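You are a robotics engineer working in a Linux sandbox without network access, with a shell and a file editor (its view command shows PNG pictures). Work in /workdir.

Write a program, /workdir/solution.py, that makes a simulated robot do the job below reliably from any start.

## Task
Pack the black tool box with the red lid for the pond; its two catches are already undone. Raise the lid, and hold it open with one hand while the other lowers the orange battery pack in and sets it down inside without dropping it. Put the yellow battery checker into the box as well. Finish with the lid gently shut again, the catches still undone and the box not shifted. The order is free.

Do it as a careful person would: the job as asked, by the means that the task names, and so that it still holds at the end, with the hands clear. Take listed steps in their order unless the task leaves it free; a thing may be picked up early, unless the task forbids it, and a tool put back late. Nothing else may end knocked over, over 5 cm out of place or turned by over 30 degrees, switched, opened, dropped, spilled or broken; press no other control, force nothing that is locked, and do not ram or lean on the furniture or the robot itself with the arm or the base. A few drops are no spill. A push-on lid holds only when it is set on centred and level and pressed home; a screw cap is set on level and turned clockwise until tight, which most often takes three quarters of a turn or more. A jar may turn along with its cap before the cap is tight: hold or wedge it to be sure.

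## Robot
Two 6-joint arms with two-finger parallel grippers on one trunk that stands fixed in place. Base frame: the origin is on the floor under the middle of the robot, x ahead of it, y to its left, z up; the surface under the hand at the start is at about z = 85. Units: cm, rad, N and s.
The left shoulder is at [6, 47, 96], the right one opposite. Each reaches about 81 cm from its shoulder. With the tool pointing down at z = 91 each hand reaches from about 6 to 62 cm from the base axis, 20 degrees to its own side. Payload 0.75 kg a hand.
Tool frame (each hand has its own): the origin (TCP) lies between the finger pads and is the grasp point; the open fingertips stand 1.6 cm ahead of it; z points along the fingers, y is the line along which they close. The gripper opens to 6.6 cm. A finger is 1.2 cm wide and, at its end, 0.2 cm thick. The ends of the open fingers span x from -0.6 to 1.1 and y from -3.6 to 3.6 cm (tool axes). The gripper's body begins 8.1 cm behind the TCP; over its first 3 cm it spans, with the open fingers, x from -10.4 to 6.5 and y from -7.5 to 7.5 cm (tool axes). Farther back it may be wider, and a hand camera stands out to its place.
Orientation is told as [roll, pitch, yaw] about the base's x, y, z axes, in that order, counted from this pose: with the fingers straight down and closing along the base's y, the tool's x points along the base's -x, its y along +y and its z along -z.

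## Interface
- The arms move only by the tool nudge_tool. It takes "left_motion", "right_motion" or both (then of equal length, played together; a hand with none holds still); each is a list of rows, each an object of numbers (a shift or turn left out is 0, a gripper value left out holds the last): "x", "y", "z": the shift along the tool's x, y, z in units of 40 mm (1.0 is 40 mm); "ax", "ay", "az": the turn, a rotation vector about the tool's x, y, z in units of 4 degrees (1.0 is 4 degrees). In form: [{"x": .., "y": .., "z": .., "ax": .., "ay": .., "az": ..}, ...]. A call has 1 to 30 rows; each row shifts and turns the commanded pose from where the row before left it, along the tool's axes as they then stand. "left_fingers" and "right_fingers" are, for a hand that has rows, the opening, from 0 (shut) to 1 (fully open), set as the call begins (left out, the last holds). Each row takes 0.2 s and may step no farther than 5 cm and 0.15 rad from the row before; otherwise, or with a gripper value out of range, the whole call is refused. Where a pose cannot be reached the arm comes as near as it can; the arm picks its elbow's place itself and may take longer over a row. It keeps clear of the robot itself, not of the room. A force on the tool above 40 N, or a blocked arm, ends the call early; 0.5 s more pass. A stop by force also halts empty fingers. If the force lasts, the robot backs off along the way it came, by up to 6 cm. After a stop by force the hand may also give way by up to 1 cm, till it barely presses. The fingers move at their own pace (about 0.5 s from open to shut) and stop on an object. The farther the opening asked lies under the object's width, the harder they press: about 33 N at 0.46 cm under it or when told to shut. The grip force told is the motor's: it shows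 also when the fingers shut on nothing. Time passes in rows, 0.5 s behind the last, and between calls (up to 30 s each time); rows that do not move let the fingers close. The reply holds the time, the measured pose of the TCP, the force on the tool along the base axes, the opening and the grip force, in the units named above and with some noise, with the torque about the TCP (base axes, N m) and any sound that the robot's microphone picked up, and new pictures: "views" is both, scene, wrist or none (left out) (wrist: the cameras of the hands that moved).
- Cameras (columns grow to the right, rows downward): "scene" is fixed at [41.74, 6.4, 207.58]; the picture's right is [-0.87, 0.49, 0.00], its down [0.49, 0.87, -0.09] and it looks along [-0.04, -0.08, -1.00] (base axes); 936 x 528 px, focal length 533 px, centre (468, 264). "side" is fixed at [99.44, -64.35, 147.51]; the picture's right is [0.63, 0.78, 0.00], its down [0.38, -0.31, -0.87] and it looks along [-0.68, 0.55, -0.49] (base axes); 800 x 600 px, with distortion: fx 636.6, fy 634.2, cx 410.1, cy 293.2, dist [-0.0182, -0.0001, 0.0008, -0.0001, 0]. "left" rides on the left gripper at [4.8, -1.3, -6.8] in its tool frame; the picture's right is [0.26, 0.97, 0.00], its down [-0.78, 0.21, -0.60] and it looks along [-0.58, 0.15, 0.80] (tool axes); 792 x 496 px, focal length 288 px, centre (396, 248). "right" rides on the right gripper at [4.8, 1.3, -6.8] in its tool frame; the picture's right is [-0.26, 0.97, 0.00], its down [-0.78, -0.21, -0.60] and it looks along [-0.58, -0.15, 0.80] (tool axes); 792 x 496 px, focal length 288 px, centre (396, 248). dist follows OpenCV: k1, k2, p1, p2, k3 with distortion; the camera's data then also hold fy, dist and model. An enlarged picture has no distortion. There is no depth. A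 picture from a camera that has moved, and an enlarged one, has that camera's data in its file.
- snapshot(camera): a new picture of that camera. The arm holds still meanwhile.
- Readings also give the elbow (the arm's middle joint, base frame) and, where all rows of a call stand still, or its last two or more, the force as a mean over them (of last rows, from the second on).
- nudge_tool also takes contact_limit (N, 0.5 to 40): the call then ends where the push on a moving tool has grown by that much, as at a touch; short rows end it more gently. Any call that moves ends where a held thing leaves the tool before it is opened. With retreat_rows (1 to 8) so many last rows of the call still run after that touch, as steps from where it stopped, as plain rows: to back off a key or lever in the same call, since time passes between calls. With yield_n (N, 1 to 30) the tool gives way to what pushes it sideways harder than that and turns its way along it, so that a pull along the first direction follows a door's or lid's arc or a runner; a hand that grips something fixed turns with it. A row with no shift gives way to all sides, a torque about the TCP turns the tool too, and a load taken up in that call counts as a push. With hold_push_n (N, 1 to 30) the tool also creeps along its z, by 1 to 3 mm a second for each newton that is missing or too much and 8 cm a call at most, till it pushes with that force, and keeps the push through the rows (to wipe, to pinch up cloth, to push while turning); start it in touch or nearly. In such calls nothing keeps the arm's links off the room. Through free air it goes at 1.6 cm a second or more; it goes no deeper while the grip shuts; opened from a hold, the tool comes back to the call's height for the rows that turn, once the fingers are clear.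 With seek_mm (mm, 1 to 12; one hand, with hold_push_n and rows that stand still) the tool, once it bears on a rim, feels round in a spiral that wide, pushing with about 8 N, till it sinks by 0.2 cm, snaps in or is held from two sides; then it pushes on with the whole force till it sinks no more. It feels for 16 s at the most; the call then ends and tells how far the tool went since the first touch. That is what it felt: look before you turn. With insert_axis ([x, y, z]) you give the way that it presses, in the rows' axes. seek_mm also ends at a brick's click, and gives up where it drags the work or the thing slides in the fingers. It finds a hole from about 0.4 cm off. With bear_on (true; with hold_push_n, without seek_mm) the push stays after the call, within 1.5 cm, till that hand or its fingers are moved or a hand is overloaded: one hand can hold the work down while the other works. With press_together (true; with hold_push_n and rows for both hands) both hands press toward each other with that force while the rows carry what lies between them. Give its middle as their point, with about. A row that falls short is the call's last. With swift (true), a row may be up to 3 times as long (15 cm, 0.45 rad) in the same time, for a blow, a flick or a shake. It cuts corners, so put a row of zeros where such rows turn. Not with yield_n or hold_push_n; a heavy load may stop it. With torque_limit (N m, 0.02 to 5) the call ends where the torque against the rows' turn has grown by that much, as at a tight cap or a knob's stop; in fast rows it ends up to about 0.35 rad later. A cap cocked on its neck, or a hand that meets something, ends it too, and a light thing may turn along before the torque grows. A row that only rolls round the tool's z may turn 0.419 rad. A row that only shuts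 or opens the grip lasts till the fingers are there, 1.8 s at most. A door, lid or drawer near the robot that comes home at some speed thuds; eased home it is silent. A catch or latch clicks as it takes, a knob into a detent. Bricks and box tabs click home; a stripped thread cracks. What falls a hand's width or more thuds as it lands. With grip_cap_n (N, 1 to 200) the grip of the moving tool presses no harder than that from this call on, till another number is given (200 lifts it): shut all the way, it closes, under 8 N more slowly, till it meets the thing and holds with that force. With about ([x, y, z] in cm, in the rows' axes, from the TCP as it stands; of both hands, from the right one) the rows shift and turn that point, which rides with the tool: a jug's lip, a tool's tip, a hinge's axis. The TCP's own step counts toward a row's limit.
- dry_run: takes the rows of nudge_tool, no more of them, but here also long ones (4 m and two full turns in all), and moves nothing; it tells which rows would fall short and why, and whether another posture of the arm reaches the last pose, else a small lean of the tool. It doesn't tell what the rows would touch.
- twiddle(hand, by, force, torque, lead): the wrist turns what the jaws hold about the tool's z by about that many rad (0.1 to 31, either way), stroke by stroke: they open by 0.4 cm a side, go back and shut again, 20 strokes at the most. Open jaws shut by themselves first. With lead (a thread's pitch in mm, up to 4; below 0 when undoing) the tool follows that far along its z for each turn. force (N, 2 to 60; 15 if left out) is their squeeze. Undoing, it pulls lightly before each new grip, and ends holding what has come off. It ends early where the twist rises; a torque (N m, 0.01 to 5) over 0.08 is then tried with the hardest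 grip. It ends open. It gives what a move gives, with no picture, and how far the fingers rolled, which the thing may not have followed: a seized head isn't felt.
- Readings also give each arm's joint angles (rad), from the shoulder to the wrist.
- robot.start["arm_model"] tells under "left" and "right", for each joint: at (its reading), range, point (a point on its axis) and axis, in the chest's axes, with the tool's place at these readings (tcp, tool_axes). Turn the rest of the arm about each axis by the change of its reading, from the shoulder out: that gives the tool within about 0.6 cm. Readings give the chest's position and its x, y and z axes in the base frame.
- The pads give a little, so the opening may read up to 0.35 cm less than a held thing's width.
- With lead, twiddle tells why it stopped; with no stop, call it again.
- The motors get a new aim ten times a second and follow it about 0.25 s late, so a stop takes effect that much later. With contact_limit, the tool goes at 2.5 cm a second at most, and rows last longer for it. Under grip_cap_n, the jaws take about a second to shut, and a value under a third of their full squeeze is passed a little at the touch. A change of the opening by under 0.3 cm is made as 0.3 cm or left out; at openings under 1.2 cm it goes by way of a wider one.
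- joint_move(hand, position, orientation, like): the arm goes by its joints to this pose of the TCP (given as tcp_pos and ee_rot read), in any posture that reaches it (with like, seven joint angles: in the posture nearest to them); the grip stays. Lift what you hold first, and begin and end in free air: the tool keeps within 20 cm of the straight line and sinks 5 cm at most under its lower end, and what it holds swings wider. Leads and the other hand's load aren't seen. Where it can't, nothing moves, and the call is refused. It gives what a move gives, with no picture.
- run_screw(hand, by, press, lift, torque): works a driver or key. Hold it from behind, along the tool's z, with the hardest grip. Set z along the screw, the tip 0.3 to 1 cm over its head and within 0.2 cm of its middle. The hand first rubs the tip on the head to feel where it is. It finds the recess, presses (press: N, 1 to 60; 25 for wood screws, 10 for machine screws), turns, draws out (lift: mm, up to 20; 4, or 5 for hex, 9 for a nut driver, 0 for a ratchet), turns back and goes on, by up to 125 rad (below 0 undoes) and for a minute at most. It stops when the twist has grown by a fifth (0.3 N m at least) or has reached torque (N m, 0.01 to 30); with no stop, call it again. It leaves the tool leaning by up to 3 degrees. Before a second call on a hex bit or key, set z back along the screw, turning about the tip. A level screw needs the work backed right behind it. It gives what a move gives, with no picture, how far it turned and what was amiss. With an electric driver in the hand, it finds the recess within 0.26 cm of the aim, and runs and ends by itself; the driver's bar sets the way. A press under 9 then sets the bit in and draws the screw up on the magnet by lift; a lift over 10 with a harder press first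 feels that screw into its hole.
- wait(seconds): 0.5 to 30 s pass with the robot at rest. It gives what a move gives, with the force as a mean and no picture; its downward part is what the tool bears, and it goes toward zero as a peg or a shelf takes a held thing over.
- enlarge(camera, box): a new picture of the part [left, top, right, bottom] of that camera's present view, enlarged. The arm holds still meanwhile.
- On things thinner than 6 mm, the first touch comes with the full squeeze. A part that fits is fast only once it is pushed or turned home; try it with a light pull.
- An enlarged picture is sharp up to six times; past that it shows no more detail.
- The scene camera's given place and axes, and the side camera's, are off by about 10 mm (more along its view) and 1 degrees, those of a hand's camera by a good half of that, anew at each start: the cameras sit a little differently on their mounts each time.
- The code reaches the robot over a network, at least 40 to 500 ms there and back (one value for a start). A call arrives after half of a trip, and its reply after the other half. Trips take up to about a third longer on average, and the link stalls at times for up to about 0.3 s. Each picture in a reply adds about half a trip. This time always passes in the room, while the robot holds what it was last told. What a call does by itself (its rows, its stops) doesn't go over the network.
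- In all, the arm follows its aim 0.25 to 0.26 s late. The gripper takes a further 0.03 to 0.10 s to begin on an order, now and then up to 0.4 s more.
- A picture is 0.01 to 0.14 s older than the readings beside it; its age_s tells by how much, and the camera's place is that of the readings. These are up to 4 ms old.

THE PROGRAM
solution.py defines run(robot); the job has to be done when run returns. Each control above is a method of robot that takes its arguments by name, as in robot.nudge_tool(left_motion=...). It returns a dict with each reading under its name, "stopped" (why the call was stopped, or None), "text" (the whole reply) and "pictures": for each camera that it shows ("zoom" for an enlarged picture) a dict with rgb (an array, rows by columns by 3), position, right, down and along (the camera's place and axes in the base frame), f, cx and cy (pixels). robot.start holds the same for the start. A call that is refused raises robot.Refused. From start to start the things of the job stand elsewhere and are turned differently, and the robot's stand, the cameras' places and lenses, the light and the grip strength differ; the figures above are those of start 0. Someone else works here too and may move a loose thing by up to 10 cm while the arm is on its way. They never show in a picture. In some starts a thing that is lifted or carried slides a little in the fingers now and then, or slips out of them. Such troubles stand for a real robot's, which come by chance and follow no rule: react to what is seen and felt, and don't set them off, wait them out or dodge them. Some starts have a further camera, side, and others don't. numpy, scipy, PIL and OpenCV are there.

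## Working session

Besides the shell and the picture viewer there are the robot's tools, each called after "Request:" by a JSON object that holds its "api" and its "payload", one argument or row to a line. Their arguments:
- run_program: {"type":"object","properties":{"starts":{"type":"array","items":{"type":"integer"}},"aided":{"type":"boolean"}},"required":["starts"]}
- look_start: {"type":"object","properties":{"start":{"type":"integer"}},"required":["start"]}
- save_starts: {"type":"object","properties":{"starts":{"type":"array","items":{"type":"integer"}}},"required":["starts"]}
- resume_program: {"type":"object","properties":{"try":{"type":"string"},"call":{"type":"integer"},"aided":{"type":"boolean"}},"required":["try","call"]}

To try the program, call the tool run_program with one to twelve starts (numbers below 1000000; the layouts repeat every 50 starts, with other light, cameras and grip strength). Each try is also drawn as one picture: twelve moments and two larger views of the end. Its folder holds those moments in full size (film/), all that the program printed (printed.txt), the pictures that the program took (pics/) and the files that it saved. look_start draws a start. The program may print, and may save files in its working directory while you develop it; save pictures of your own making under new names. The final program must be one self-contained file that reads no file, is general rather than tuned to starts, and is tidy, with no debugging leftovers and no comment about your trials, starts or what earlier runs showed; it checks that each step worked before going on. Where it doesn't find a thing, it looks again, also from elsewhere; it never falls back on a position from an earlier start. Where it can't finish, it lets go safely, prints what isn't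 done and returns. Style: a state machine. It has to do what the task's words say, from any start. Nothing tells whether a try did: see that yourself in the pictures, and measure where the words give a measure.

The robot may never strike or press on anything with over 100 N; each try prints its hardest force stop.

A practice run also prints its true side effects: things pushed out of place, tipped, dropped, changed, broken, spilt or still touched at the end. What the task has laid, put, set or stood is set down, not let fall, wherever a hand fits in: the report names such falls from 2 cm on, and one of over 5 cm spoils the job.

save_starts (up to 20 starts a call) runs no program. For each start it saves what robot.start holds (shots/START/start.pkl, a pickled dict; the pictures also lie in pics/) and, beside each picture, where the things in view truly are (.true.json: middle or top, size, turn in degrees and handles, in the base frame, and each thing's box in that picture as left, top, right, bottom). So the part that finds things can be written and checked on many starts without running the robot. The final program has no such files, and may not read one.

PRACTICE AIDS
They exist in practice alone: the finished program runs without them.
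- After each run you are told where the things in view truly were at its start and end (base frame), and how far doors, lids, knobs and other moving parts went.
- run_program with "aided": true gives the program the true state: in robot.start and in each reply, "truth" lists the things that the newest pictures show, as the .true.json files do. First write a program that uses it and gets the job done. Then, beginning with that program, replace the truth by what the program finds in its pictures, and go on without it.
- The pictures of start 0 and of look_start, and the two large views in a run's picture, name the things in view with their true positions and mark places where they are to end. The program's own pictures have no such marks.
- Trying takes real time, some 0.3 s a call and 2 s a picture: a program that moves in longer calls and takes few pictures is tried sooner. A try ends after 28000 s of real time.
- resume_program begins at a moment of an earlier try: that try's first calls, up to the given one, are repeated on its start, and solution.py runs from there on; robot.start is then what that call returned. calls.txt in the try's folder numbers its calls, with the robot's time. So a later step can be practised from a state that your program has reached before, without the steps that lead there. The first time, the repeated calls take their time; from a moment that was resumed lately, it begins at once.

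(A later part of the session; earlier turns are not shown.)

Request:
{"api": "run_program", "payload": {
  "starts": [22,23,26,32,29,31,15],
  "aided": true
}}

```text
start 22: the program ran to its end; ended at 439 s after 237 calls; force stops 0; side effects: none; picture: runs/022_start22/film.png
truly, at the start (base frame, cm): tool box lid middle [37.3, -1.0, 101.7], turned to -0.0 degrees (shut 0.0, open 105.0); radio battery pack middle [38.6, -36.6, 87.5], turned -106.0 degrees; tool box middle [37.1, -1.0, 91.1], turned -92.0 degrees; battery checker middle [31.0, 28.1, 86.5], turned -144.0 degrees; vice jaw middle [28.0, -72.0, 92.0], slid to 0.0 (shut 0.0, open 8.0); vice screw bar middle [20.5, -72.0, 89.6], turned to 0.0 degrees (shut 0.0, open 200.0); hull end cap middle [58.5, 50.0, 85.8], turned -90.0 degrees; right tool box catch middle [24.4, -11.8, 93.7], turned to 100.0 degrees (shut 0.0, open 100.0); deck hatch plate middle [60.0, -46.0, 85.3], turned -90.0 degrees; left tool box catch middle [25.1, 10.6, 93.7], turned to 100.0 degrees (shut 0.0, open 100.0); brass nut middle [60.2, -59.6, 86.6], turned 2.0 degrees
truly, at the end (base frame, cm): tool box lid middle [37.4, -1.2, 101.7], turned to -0.0 degrees (shut 0.0, open 105.0); radio battery pack middle [40.3, -9.8, 87.9], turned 143.0 degrees; tool box middle [37.2, -1.2, 91.1], turned -92.0 degrees; battery checker middle [40.4, 9.7, 86.9], turned 33.0 degrees; vice jaw middle [28.0, -72.0, 92.0], slid to 0.0 (shut 0.0, open 8.0); vice screw bar middle [20.5, -72.0, 89.6], turned to 0.0 degrees (shut 0.0, open 200.0); hull end cap middle [58.5, 50.0, 85.8], turned -90.0 degrees; right tool box catch middle [24.5, -12.0, 93.7], turned to 100.0 degrees (shut 0.0, open 100.0); left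 tool box catch middle [25.2, 10.4, 93.7], turned to 100.0 degrees (shut 0.0, open 100.0); deck hatch plate middle [60.0, -46.0, 85.3], turned -90.0 degrees
truly, parts that move: tool box lid turns from 0 (shut) to 105 (open) degrees: -0 at the start, -0 to 91.7 on the way, -0 at the end; vice jaw slides from 0 (shut) to 80 (open) mm: 0 at the start, 0 to 0 on the way, 0 at the end; vice screw bar turns from 0 (shut) to 200 (open) degrees: 0 at the start, 0 to 0 on the way, 0 at the end; right tool box catch turns from 0 (shut) to 100 (open) degrees: 100 at the start, 100 to 100 on the way, 100 at the end; left tool box catch turns from 0 (shut) to 100 (open) degrees: 100 at the start, 100 to 100 on the way, 100 at the end; tray power lead turns from 0 (shut) to -25 (open) degrees: 0 at the start, 0 to 0 on the way, 0 at the end; rudder servo wheel turns from 0 (shut) to 45 (open) degrees: 0 at the start, 0 to 0 on the way, 0 at the end; plane servo wheel turns from 0 (shut) to 45 (open) degrees: -0 at the start, -0 to -0 on the way, -0 at the end
Setback: the held thing left the tool
The box is packed and shut.

start 23: the program ran to its end; ended at 623 s after 264 calls; force stops 0; side effects: none; picture: runs/022_start23/film.png
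truly, at the start (base frame, cm): tool box lid middle [44.0, 3.8, 101.7], turned to -0.0 degrees (shut 0.0, open 105.0); radio battery pack middle [44.3, -36.2, 87.5], turned -84.0 degrees; tool box middle [43.8, 3.8, 91.1], turned -88.0 degrees; battery checker middle [54.2, 33.9, 86.5], turned -100.0 degrees; vice jaw middle [33.0, -67.0, 92.0], slid to 0.0 (shut 0.0, open 8.0); vice screw bar middle [25.5, -67.0, 89.6], turned to 0.0 degrees (shut 0.0, open 200.0); left tool box catch middle [31.1, 14.6, 93.7], turned to 100.0 degrees (shut 0.0, open 100.0); right tool box catch middle [31.8, -7.8, 93.7], turned to 100.0 degrees (shut 0.0, open 100.0)
truly, at the end (base frame, cm): tool box lid middle [44.4, 3.5, 101.7], turned to -0.0 degrees (shut 0.0, open 105.0); radio battery pack middle [48.3, -2.0, 87.9], turned -144.0 degrees; tool box middle [44.2, 3.5, 91.1], turned -88.0 degrees; battery checker middle [46.5, 14.0, 86.9], turned 35.0 degrees; vice jaw middle [33.0, -67.0, 92.0], slid to 0.0 (shut 0.0, open 8.0); vice screw bar middle [25.5, -67.0, 89.6], turned to 0.0 degrees (shut 0.0, open 200.0); left tool box catch middle [31.5, 14.3, 93.7], turned to 100.0 degrees (shut 0.0, open 100.0); right tool box catch middle [32.2, -8.1, 93.7], turned to 100.0 degrees (shut 0.0, open 100.0)
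truly, parts that move: tool box lid turns from 0 (shut) to 105 (open) degrees: -0 at the start, -0 to 92.8 on the way, -0 at the end; vice jaw slides from 0 (shut) to 80 (open) mm: 0 at the start, 0 to 0 on the way, 0 at the end; vice screw bar turns from 0 (shut) to 200 (open) degrees: 0 at the start, 0 to 0 on the way, 0 at the end; left tool box catch turns from 0 (shut) to 100 (open) degrees: 100 at the start, 100 to 100 on the way, 100 at the end; right tool box catch turns from 0 (shut) to 100 (open) degrees: 100 at the start, 100 to 100 on the way, 100 at the end; tray power lead turns from 0 (shut) to -25 (open) degrees: 0 at the start, 0 to 0 on the way, 0 at the end; rudder servo wheel turns from 0 (shut) to 45 (open) degrees: 0 at the start, 0 to 0 on the way, 0 at the end; plane servo wheel turns from 0 (shut) to 45 (open) degrees: -0 at the start, -0 to -0 on the way, -0 at the end
Setback: the checker has slipped
The box is packed and shut.

start 26: the program ran to its end; ended at 535 s after 237 calls; force stops 0; side effects: none; picture: runs/022_start26/film.png
truly, at the start (base frame, cm): tool box lid middle [36.0, -5.2, 101.7], turned to -0.0 degrees (shut 0.0, open 105.0); radio battery pack middle [44.9, -31.6, 87.5], turned 94.0 degrees; tool box middle [35.8, -5.2, 91.1], turned -84.0 degrees; battery checker middle [40.7, 29.3, 86.5], turned -52.0 degrees; vice jaw middle [23.0, -72.0, 92.0], slid to 0.0 (shut 0.0, open 8.0); right tool box catch middle [24.8, -17.8, 93.7], turned to 100.0 degrees (shut 0.0, open 100.0); hull end cap middle [53.5, 50.0, 85.8], turned -90.0 degrees; vice screw bar middle [15.5, -72.0, 89.6], turned to 0.0 degrees (shut 0.0, open 200.0); deck hatch plate middle [55.0, -46.0, 85.3], turned -90.0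 degrees; brass nut middle [55.2, -59.6, 86.6], turned 2.0 degrees; rudder push rod middle [64.6, 38.4, 95.9], slid to -0.0 (shut 0.0, open 0.7); steel parts dish middle [55.0, -63.0, 87.1], turned -90.0 degrees; brass nut middle [57.2, -60.0, 86.6], turned -90.0 degrees; port drive shaft middle [65.2, 44.6, 92.8], turned to -0.0 degrees (shut 0.0, open 360.0); rudder servo wheel middle [60.8, 24.3, 95.4], turned to 0.0 degrees (shut 0.0, open 45.0); brass nut middle [58.4, -61.8, 86.6], turned -67.0 degrees
truly, at the end (base frame, cm): tool box lid middle [36.3, -4.9, 101.7], turned to -0.0 degrees (shut 0.0, open 105.0); radio battery pack middle [37.0, -13.1, 87.9], turned 138.0 degrees; tool box middle [36.1, -4.9, 91.1], turned -83.0 degrees; battery checker middle [39.1, -1.1, 86.9], turned -36.0 degrees; vice jaw middle [23.0, -72.0, 92.0], slid to 0.0 (shut 0.0, open 8.0); right tool box catch middle [25.1, -17.5, 93.7], turned to 100.0 degrees (shut 0.0, open 100.0); hull end cap middle [53.5, 50.0, 85.8], turned -90.0 degrees; vice screw bar middle [15.5, -72.0, 89.6], turned to 0.0 degrees (shut 0.0, open 200.0); deck hatch plate middle [55.0, -46.0, 85.3], turned -90.0 degrees; brass nut middle [55.2, -59.6, 86.6], turned 2.0 degrees; rudder push rod middle [64.6, 38.4, 95.9], slid to -0.0 (shut 0.0, open 0.7); steel parts dish middle [55.0, -63.0, 87.1], turned -90.0 degrees; brass nut middle [57.2, -60.0, 86.6], turned -90.0 degrees; port drive shaft middle [65.2, 44.6, 92.8], turned to -0.0 degrees (shut 0.0, open 360.0); brass nut middle [58.4, -61.8, 86.6], turned -67.0 degrees; rudder servo wheel middle [60.8, 24.3, 95.4], turned to 0.0 degrees (shut 0.0, open 45.0)
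truly, parts that move: tool box lid turns from 0 (shut) to 105 (open) degrees: -0 at the start, -0 to 81.9 on the way, -0 at the end; vice jaw slides from 0 (shut) to 80 (open) mm: 0 at the start, 0 to 0 on the way, 0 at the end; right tool box catch turns from 0 (shut) to 100 (open) degrees: 100 at the start, 100 to 100 on the way, 100 at the end; vice screw bar turns from 0 (shut) to 200 (open) degrees: 0 at the start, 0 to 0 on the way, 0 at the end; rudder push rod slides from 0 (shut) to 7 (open) mm: -0 at the start, -0 to -0 on the way, -0 at the end; port drive shaft turns from 0 (shut) to 360 (open) degrees: -0 at the start, -0 to -0 on the way, -0 at the end; rudder servo wheel turns from 0 (shut) to 45 (open) degrees: 0 at the start, 0 to 0 on the way, 0 at the end; left tool box catch turns from 0 (shut) to 100 (open) degrees: 100 at the start, 100 to 100 on the way, 100 at the end
Setback: the held thing left the tool
The box is packed and shut.

start 32: the program ran to its end; ended at 501 s after 273 calls; force stops 0; side effects: none; picture: runs/022_start32/film.png
truly, at the start (base frame, cm): tool box lid middle [41.4, 2.2, 101.7], turned to -0.0 degrees (shut 0.0, open 105.0); radio battery pack middle [42.2, -44.4, 87.5], turned -163.0 degrees; tool box middle [41.2, 2.3, 91.1], turned -97.0 degrees; battery checker middle [41.2, 33.5, 86.5], turned 87.0 degrees; vice jaw middle [28.0, -72.0, 92.0], slid to 0.0 (shut 0.0, open 8.0); vice screw bar middle [20.5, -72.0, 89.6], turned to 0.0 degrees (shut 0.0, open 200.0); left tool box catch middle [30.4, 14.9, 93.7], turned to 100.0 degrees (shut 0.0, open 100.0); hull end cap middle [58.5, 50.0, 85.8], turned -90.0 degrees; deck hatch plate middle [60.0, -46.0, 85.3], turned -90.0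 degrees; brass nut middle [60.2, -59.6, 86.6], turned 2.0 degrees; steel parts dish middle [60.0, -63.0, 87.1], turned -90.0 degrees
truly, at the end (base frame, cm): tool box lid middle [41.3, 2.1, 101.7], turned to -0.0 degrees (shut 0.0, open 105.0); radio battery pack middle [43.8, -4.8, 86.8], turned -154.0 degrees; tool box middle [41.1, 2.1, 91.1], turned -97.0 degrees; battery checker middle [45.0, 12.4, 86.9], turned -151.0 degrees; vice jaw middle [28.0, -72.0, 92.0], slid to 0.0 (shut 0.0, open 8.0); vice screw bar middle [20.5, -72.0, 89.6], turned to 0.0 degrees (shut 0.0, open 200.0); left tool box catch middle [30.1, 14.7, 93.7], turned to 100.0 degrees (shut 0.0, open 100.0); hull end cap middle [58.5, 50.0, 85.8], turned -90.0 degrees; deck hatch plate middle [60.0, -46.0, 85.3], turned -90.0 degrees; brass nut middle [60.2, -59.6, 86.6], turned 2.0 degrees
truly, parts that move: tool box lid turns from 0 (shut) to 105 (open) degrees: -0 at the start, -0 to 91.8 on the way, -0 at the end; vice jaw slides from 0 (shut) to 80 (open) mm: 0 at the start, 0 to 0 on the way, 0 at the end; vice screw bar turns from 0 (shut) to 200 (open) degrees: 0 at the start, 0 to 0 on the way, 0 at the end; left tool box catch turns from 0 (shut) to 100 (open) degrees: 100 at the start, 100 to 100 on the way, 100 at the end; tray power lead turns from 0 (shut) to -25 (open) degrees: 0 at the start, 0 to 0 on the way, 0 at the end; rudder servo wheel turns from 0 (shut) to 45 (open) degrees: 0 at the start, 0 to 0 on the way, 0 at the end; plane servo wheel turns from 0 (shut) to 45 (open) degrees: -0 at the start, -0 to -0 on the way, -0 at the end; right tool box catch turns from 0 (shut) to 100 (open) degrees: 100 at the start, 100 to 100 on the way, 100 at the end
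Setback: the checker has slipped
Setback: the held thing left the tool
The box is packed and shut.

start 29: the program ran to its end; ended at 463 s after 222 calls; force stops 0; side effects: none; picture: runs/022_start29/film.png
truly, at the start (base frame, cm): tool box lid middle [31.4, -3.5, 101.7], turned to -0.0 degrees (shut 0.0, open 105.0); radio battery pack middle [28.4, -38.4, 87.5], turned 106.0 degrees; tool box middle [31.2, -3.5, 91.1], turned -84.0 degrees; battery checker middle [44.5, 28.3, 86.5], turned -53.0 degrees; vice jaw middle [23.0, -72.0, 92.0], slid to 0.0 (shut 0.0, open 8.0); hull end cap middle [53.5, 50.0, 85.8], turned -90.0 degrees; vice screw bar middle [15.5, -72.0, 89.6], turned to 0.0 degrees (shut 0.0, open 200.0); deck hatch plate middle [55.0, -46.0, 85.3], turned -90.0 degrees; right tool box catch middle [20.2, -16.0, 93.7], turned to 100.0 degrees (shut 0.0, open 100.0); brass nut middle [55.2, -59.6, 86.6], turned 2.0 degrees; rudder push rod middle [64.6, 38.4, 95.9], slid to -0.0 (shut 0.0, open 0.7); steel parts dish middle [55.0, -63.0, 87.1], turned -90.0 degrees; brass nut middle [57.2, -60.0, 86.6], turned -90.0 degrees; port drive shaft middle [65.2, 44.6, 92.8], turned to -0.0 degrees (shut 0.0, open 360.0); brass nut middle [58.4, -61.8, 86.6], turned -67.0 degrees; rudder servo wheel middle [60.8, 24.3, 95.4], turned to 0.0 degrees (shut 0.0, open 45.0)
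truly, at the end (base frame, cm): tool box lid middle [31.2, -3.3, 101.7], turned to -0.0 degrees (shut 0.0, open 105.0); radio battery pack middle [35.2, -8.2, 87.9], turned 40.0 degrees; tool box middle [31.0, -3.3, 91.1], turned -84.0 degrees; battery checker middle [28.5, 3.3, 86.9], turned -140.0 degrees; vice jaw middle [23.0, -72.0, 92.0], slid to 0.0 (shut 0.0, open 8.0); hull end cap middle [53.5, 50.0, 85.8], turned -90.0 degrees; vice screw bar middle [15.5, -72.0, 89.6], turned to 0.0 degrees (shut 0.0, open 200.0); deck hatch plate middle [55.0, -46.0, 85.3], turned -90.0 degrees; right tool box catch middle [19.9, -15.8, 93.7], turned to 100.0 degrees (shut 0.0, open 100.0); brass nut middle [55.2, -59.6, 86.6], turned 2.0 degrees; rudder push rod middle [64.6, 38.4, 95.9], slid to -0.0 (shut 0.0, open 0.7); steel parts dish middle [55.0, -63.0, 87.1], turned -90.0 degrees; brass nut middle [57.2, -60.0, 86.6], turned -90.0 degrees; port drive shaft middle [65.2, 44.6, 92.8], turned to -0.0 degrees (shut 0.0, open 360.0); brass nut middle [58.4, -61.8, 86.6], turned -67.0 degrees; rudder servo wheel middle [60.8, 24.3, 95.4], turned to 0.0 degrees (shut 0.0, open 45.0)
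truly, parts that move: tool box lid turns from 0 (shut) to 105 (open) degrees: -0 at the start, -0 to 89.7 on the way, -0 at the end; vice jaw slides from 0 (shut) to 80 (open) mm: 0 at the start, 0 to 0 on the way, 0 at the end; vice screw bar turns from 0 (shut) to 200 (open) degrees: 0 at the start, 0 to 0 on the way, 0 at the end; right tool box catch turns from 0 (shut) to 100 (open) degrees: 100 at the start, 100 to 100 on the way, 100 at the end; rudder push rod slides from 0 (shut) to 7 (open) mm: -0 at the start, -0 to -0 on the way, -0 at the end; port drive shaft turns from 0 (shut) to 360 (open) degrees: -0 at the start, -0 to -0 on the way, -0 at the end; rudder servo wheel turns from 0 (shut) to 45 (open) degrees: 0 at the start, 0 to 0 on the way, 0 at the end; left tool box catch turns from 0 (shut) to 100 (open) degrees: 100 at the start, 100 to 100 on the way, 100 at the end
Setback: the held thing left the tool
The box is packed and shut.

start 31: the program ran to its end; ended at 467 s after 260 calls; force stops 0; side effects: none; picture: runs/022_start31/film.png
truly, at the start (base frame, cm): tool box lid middle [45.8, 0.0, 101.7], turned to -0.0 degrees (shut 0.0, open 105.0); radio battery pack middle [31.1, -29.5, 87.5], turned 53.0 degrees; tool box middle [45.6, 0.0, 91.1], turned -90.0 degrees; battery checker middle [40.0, 30.0, 86.5], turned -78.0 degrees; vice jaw middle [28.0, -67.0, 92.0], slid to 0.0 (shut 0.0, open 8.0); vice screw bar middle [20.5, -67.0, 89.6], turned to 0.0 degrees (shut 0.0, open 200.0); left tool box catch middle [33.2, 11.2, 93.7], turned to 100.0 degrees (shut 0.0, open 100.0); right tool box catch middle [33.2, -11.2, 93.7], turned to 100.0 degrees (shut 0.0, open 100.0); hull end cap middle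 [58.5, 55.0, 85.8], turned -90.0 degrees; brass nut middle [60.2, -54.6, 86.6], turned 2.0 degrees; deck hatch plate middle [60.0, -41.0, 85.3], turned -90.0 degrees; steel parts dish middle [60.0, -58.0, 87.1], turned -90.0 degrees; brass nut middle [62.2, -55.0, 86.6], turned -90.0 degrees; rudder push rod middle [69.6, 43.4, 95.9], slid to -0.0 (shut 0.0, open 0.7); tray power lead middle [61.2, 25.5, 92.1], turned to 0.0 degrees (shut 0.0, open -25.0); rudder servo wheel middle [65.8, 29.3, 95.4], turned to 0.0 degrees (shut 0.0, open 45.0)
truly, at the end (base frame, cm): tool box lid middle [45.9, 0.1, 101.7], turned to -0.0 degrees (shut 0.0, open 105.0); radio battery pack middle [50.6, -9.2, 87.9], turned 172.0 degrees; tool box middle [45.7, 0.1, 91.1], turned -90.0 degrees; battery checker middle [48.2, 6.5, 86.9], turned -33.0 degrees; vice jaw middle [28.0, -67.0, 92.0], slid to 0.0 (shut 0.0, open 8.0); vice screw bar middle [20.5, -67.0, 89.6], turned to 0.0 degrees (shut 0.0, open 200.0); left tool box catch middle [33.3, 11.3, 93.7], turned to 100.0 degrees (shut 0.0, open 100.0); hull end cap middle [58.5, 55.0, 85.8], turned -90.0 degrees; right tool box catch middle [33.3, -11.1, 93.7], turned to 100.0 degrees (shut 0.0, open 100.0); brass nut middle [60.2, -54.6, 86.6], turned 2.0 degrees; deck hatch plate middle [60.0, -41.0, 85.3], turned -90.0 degrees; steel parts dish middle [60.0, -58.0, 87.1], turned -90.0 degrees; rudder push rod middle [69.6, 43.4, 95.9], slid to -0.0 (shut 0.0, open 0.7); tray power lead middle [61.2, 25.5, 92.1], turned to 0.0 degrees (shut 0.0, open -25.0); brass nut middle [62.2, -55.0, 86.6], turned -90.0 degrees; rudder servo wheel middle [65.8, 29.3, 95.4], turned to 0.0 degrees (shut 0.0, open 45.0)
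truly, parts that move: tool box lid turns from 0 (shut) to 105 (open) degrees: -0 at the start, -0 to 105 on the way, -0 at the end; vice jaw slides from 0 (shut) to 80 (open) mm: 0 at the start, 0 to 0 on the way, 0 at the end; vice screw bar turns from 0 (shut) to 200 (open) degrees: 0 at the start, 0 to 0 on the way, 0 at the end; left tool box catch turns from 0 (shut) to 100 (open) degrees: 100 at the start, 100 to 100 on the way, 100 at the end; right tool box catch turns from 0 (shut) to 100 (open) degrees: 100 at the start, 100 to 100 on the way, 100 at the end; rudder push rod slides from 0 (shut) to 7 (open) mm: -0 at the start, -0 to -0 on the way, -0 at the end; tray power lead turns from 0 (shut) to -25 (open) degrees: 0 at the start, 0 to 0 on the way, 0 at the end; rudder servo wheel turns from 0 (shut) to 45 (open) degrees: 0 at the start, 0 to 0 on the way, 0 at the end
Setback: the pack isn't where it was
Setback: the lid slipped away
The box is packed and shut.

start 15: the program ran to its end; ended at 479 s after 268 calls; force stops 0; side effects: none; picture: runs/022_start15/film.png
truly, at the start (base frame, cm): tool box lid middle [36.1, -7.7, 101.7], turned to -0.0 degrees (shut 0.0, open 105.0); radio battery pack middle [44.2, -38.0, 87.5], turned 177.0 degrees; tool box middle [36.3, -7.7, 91.1], turned 90.0 degrees; battery checker middle [39.6, 27.4, 86.5], turned -174.0 degrees; vice jaw middle [23.0, -72.0, 92.0], slid to 0.0 (shut 0.0, open 8.0); hull end cap middle [53.5, 50.0, 85.8], turned -90.0 degrees; vice screw bar middle [15.5, -72.0, 89.6], turned to 0.0 degrees (shut 0.0, open 200.0); deck hatch plate middle [55.0, -46.0, 85.3], turned -90.0 degrees; left tool box catch middle [48.6, -18.9, 93.7], turned to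 100.0 degrees (shut 0.0, open 100.0); brass nut middle [55.2, -59.6, 86.6], turned 2.0 degrees; rudder push rod middle [64.6, 38.4, 95.9], slid to -0.0 (shut 0.0, open 0.7); steel parts dish middle [55.0, -63.0, 87.1], turned -90.0 degrees; brass nut middle [57.2, -60.0, 86.6], turned -90.0 degrees; port drive shaft middle [65.2, 44.6, 92.8], turned to -0.0 degrees (shut 0.0, open 360.0); rudder servo wheel middle [60.8, 24.3, 95.4], turned to 0.0 degrees (shut 0.0, open 45.0); brass nut middle [58.4, -61.8, 86.6], turned -67.0 degrees
truly, at the end (base frame, cm): tool box lid middle [36.0, -7.8, 101.7], turned to -0.0 degrees (shut 0.0, open 105.0); radio battery pack middle [33.1, -14.8, 87.9], turned -45.0 degrees; tool box middle [36.2, -7.8, 91.1], turned 89.0 degrees; battery checker middle [33.2, -1.8, 86.9], turned 52.0 degrees; vice jaw middle [23.0, -72.0, 92.0], slid to 0.0 (shut 0.0, open 8.0); vice screw bar middle [15.5, -72.0, 89.6], turned to 0.0 degrees (shut 0.0, open 200.0); deck hatch plate middle [55.0, -46.0, 85.3], turned -90.0 degrees; left tool box catch middle [48.4, -19.1, 93.7], turned to 100.0 degrees (shut 0.0, open 100.0); brass nut middle [55.2, -59.6, 86.6], turned 2.0 degrees; rudder push rod middle [64.6, 38.4, 95.9], slid to -0.0 (shut 0.0, open 0.7); steel parts dish middle [55.0, -63.0, 87.1], turned -90.0 degrees; brass nut middle [57.2, -60.0, 86.6], turned -90.0 degrees; rudder servo wheel middle [60.8, 24.3, 95.4], turned to 0.0 degrees (shut 0.0, open 45.0); brass nut middle [58.4, -61.8, 86.6], turned -67.0 degrees; plane push rod middle [67.8, 38.3, 95.8], slid to -0.0 (shut 0.0, open 0.7); tray power lead middle [56.2, 20.5, 92.1], turned to 0.0 degrees (shut 0.0, open -25.0)
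truly, parts that move: tool box lid turns from 0 (shut) to 105 (open) degrees: -0 at the start, -0 to 105 on the way, -0 at the end; vice jaw slides from 0 (shut) to 80 (open) mm: 0 at the start, 0 to 0 on the way, 0 at the end; vice screw bar turns from 0 (shut) to 200 (open) degrees: 0 at the start, 0 to 0 on the way, 0 at the end; left tool box catch turns from 0 (shut) to 100 (open) degrees: 100 at the start, 100 to 100 on the way, 100 at the end; rudder push rod slides from 0 (shut) to 7 (open) mm: -0 at the start, -0 to -0 on the way, -0 at the end; port drive shaft turns from 0 (shut) to 360 (open) degrees: -0 at the start, -0 to -0 on the way, -0 at the end; rudder servo wheel turns from 0 (shut) to 45 (open) degrees: 0 at the start, 0 to 0 on the way, 0 at the end; right tool box catch turns from 0 (shut) to 100 (open) degrees: 100 at the start, 100 to 100 on the way, 100 at the end
Setback: the held thing left the tool
The lid isn't gently shut with the box in its place; it is lifted and lowered again.
The box is packed and shut.
```

```bash
cd /workdir/dev && python3 summ.py 022; wc -l p*.py; cat build.sh
```

```text
022_start15 | r+bar, c↓85.3@91(t0), HEARD 114, l+bar, HEARD 161 1 INJECT drop left [ 15.  -5. 106.], !#163 the held thing left the tool, p↓85.4@101(t0), l+bar | maxshift 1.1 liderr 1.4 end -0.0 -0.1 -0.11 -0.6 badfits 0 calls 268 pics 69 real 624 cpu 40 | The box is packed and shut.
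022_start22 | l+lip, r+side, c↓85.2@81(t1), l+side, HEARD 143 3 INJECT drop right [ 37. -39.  96.], !#145 the held thing left the tool, p↓93.0@92(t0), p↓85.3@91(t0), r+lip | maxshift 0.4 liderr 2.2 end -0.0 0.1 -0.2 0.0 badfits 1 calls 237 pics 68 real 654 cpu 56 | The box is packed and shut.
022_start23 | l+lip, r+side, HEARD 91  INJECT drop left [ 43.  33. 109.], HEARD 92, !#99 the checker has slipped, c↓87.8@80(t0), c↓85.5@80(t0), l+side, p↓85.4@93(t0), r+lip | maxshift 1.6 liderr 0.7 end -0.0 0.4 -0.2 0.0 badfits 1 calls 264 pics 71 real 863 cpu 63 | The box is packed and shut.
022_start26 | r+lip, l+side, HEARD 92  INJECT drop right [ 35.  -8. 104.], HEARD 93, !#94 the held thing left the tool, p↓100.7@82(t0), p↓85.5@82(t0), r+front, c↓85.7@77(t0), l+lip | maxshift 0.5 liderr 1.0 end -0.0 0.31 0.3 0.6 badfits 1 calls 237 pics 68 real 737 cpu 58 | The box is packed and shut.
022_start29 | l+bar, HEARD 43  INJECT drop left [ 35.  -1. 110.], HEARD 44, !#45 the held thing left the tool, l+bar, r+side, c↓85.2@89(t0), l+side, p↓85.5@90(t1), r+lip | maxshift 1.1 liderr 0.6 end -0.0 -0.2 0.2 0.0 badfits 3 calls 222 pics 65 real 637 cpu 49 | The box is packed and shut.
022_start31 | r+lip, l+side, MV73, MV74, !#76 the pack isn't where it was, HEARD 88  INJECT drop left [ 56.  20. 114.], p↓85.6@105(t1), !#124 the lid slipped away, r+side, c↓85.7@103(t1), l+side, r+lip | maxshift 1.2 liderr 0.9 end -0.0 0.1 0.1 0.0 badfits 3 calls 260 pics 68 real 632 cpu 59 | The box is packed and shut.
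022_start32 | l+lip, r+side, HEARD 81  INJECT drop left [41. 36. 95.], !#92 the checker has slipped, c↓87.6@83(t0), c↓85.2@83(t0), l+side, HEARD 176 6 INJECT drop right [ 40. -32. 104.], HEARD 177, !#178 the held thing left the tool, p↓100.0@91(t90), p↓85.8@92(t90), r+lip | maxshift 0.6 liderr 1.1 end -0.0 -0.11 -0.2 0.6 badfits 1 calls 273 pics 75 real 767 cpu 70 | The box is packed and shut.
  135 p1_geom.py
   56 p2_shapes.py
  331 p3_vision.py
   88 p4_belief.py
  158 p5_arm.py
  370 p6_plan.py
  725 p7_job.py
 1863 total
#!/bin/bash
cd /workdir/dev
if [ "$1" = final ]; then cat p[1-7]_*.py > ../solution.py; else cat p[1-7]_*.py debug.py > ../solution.py; fi
python3 -m py_compile ../solution.py; rm -rf ../__pycache__
```

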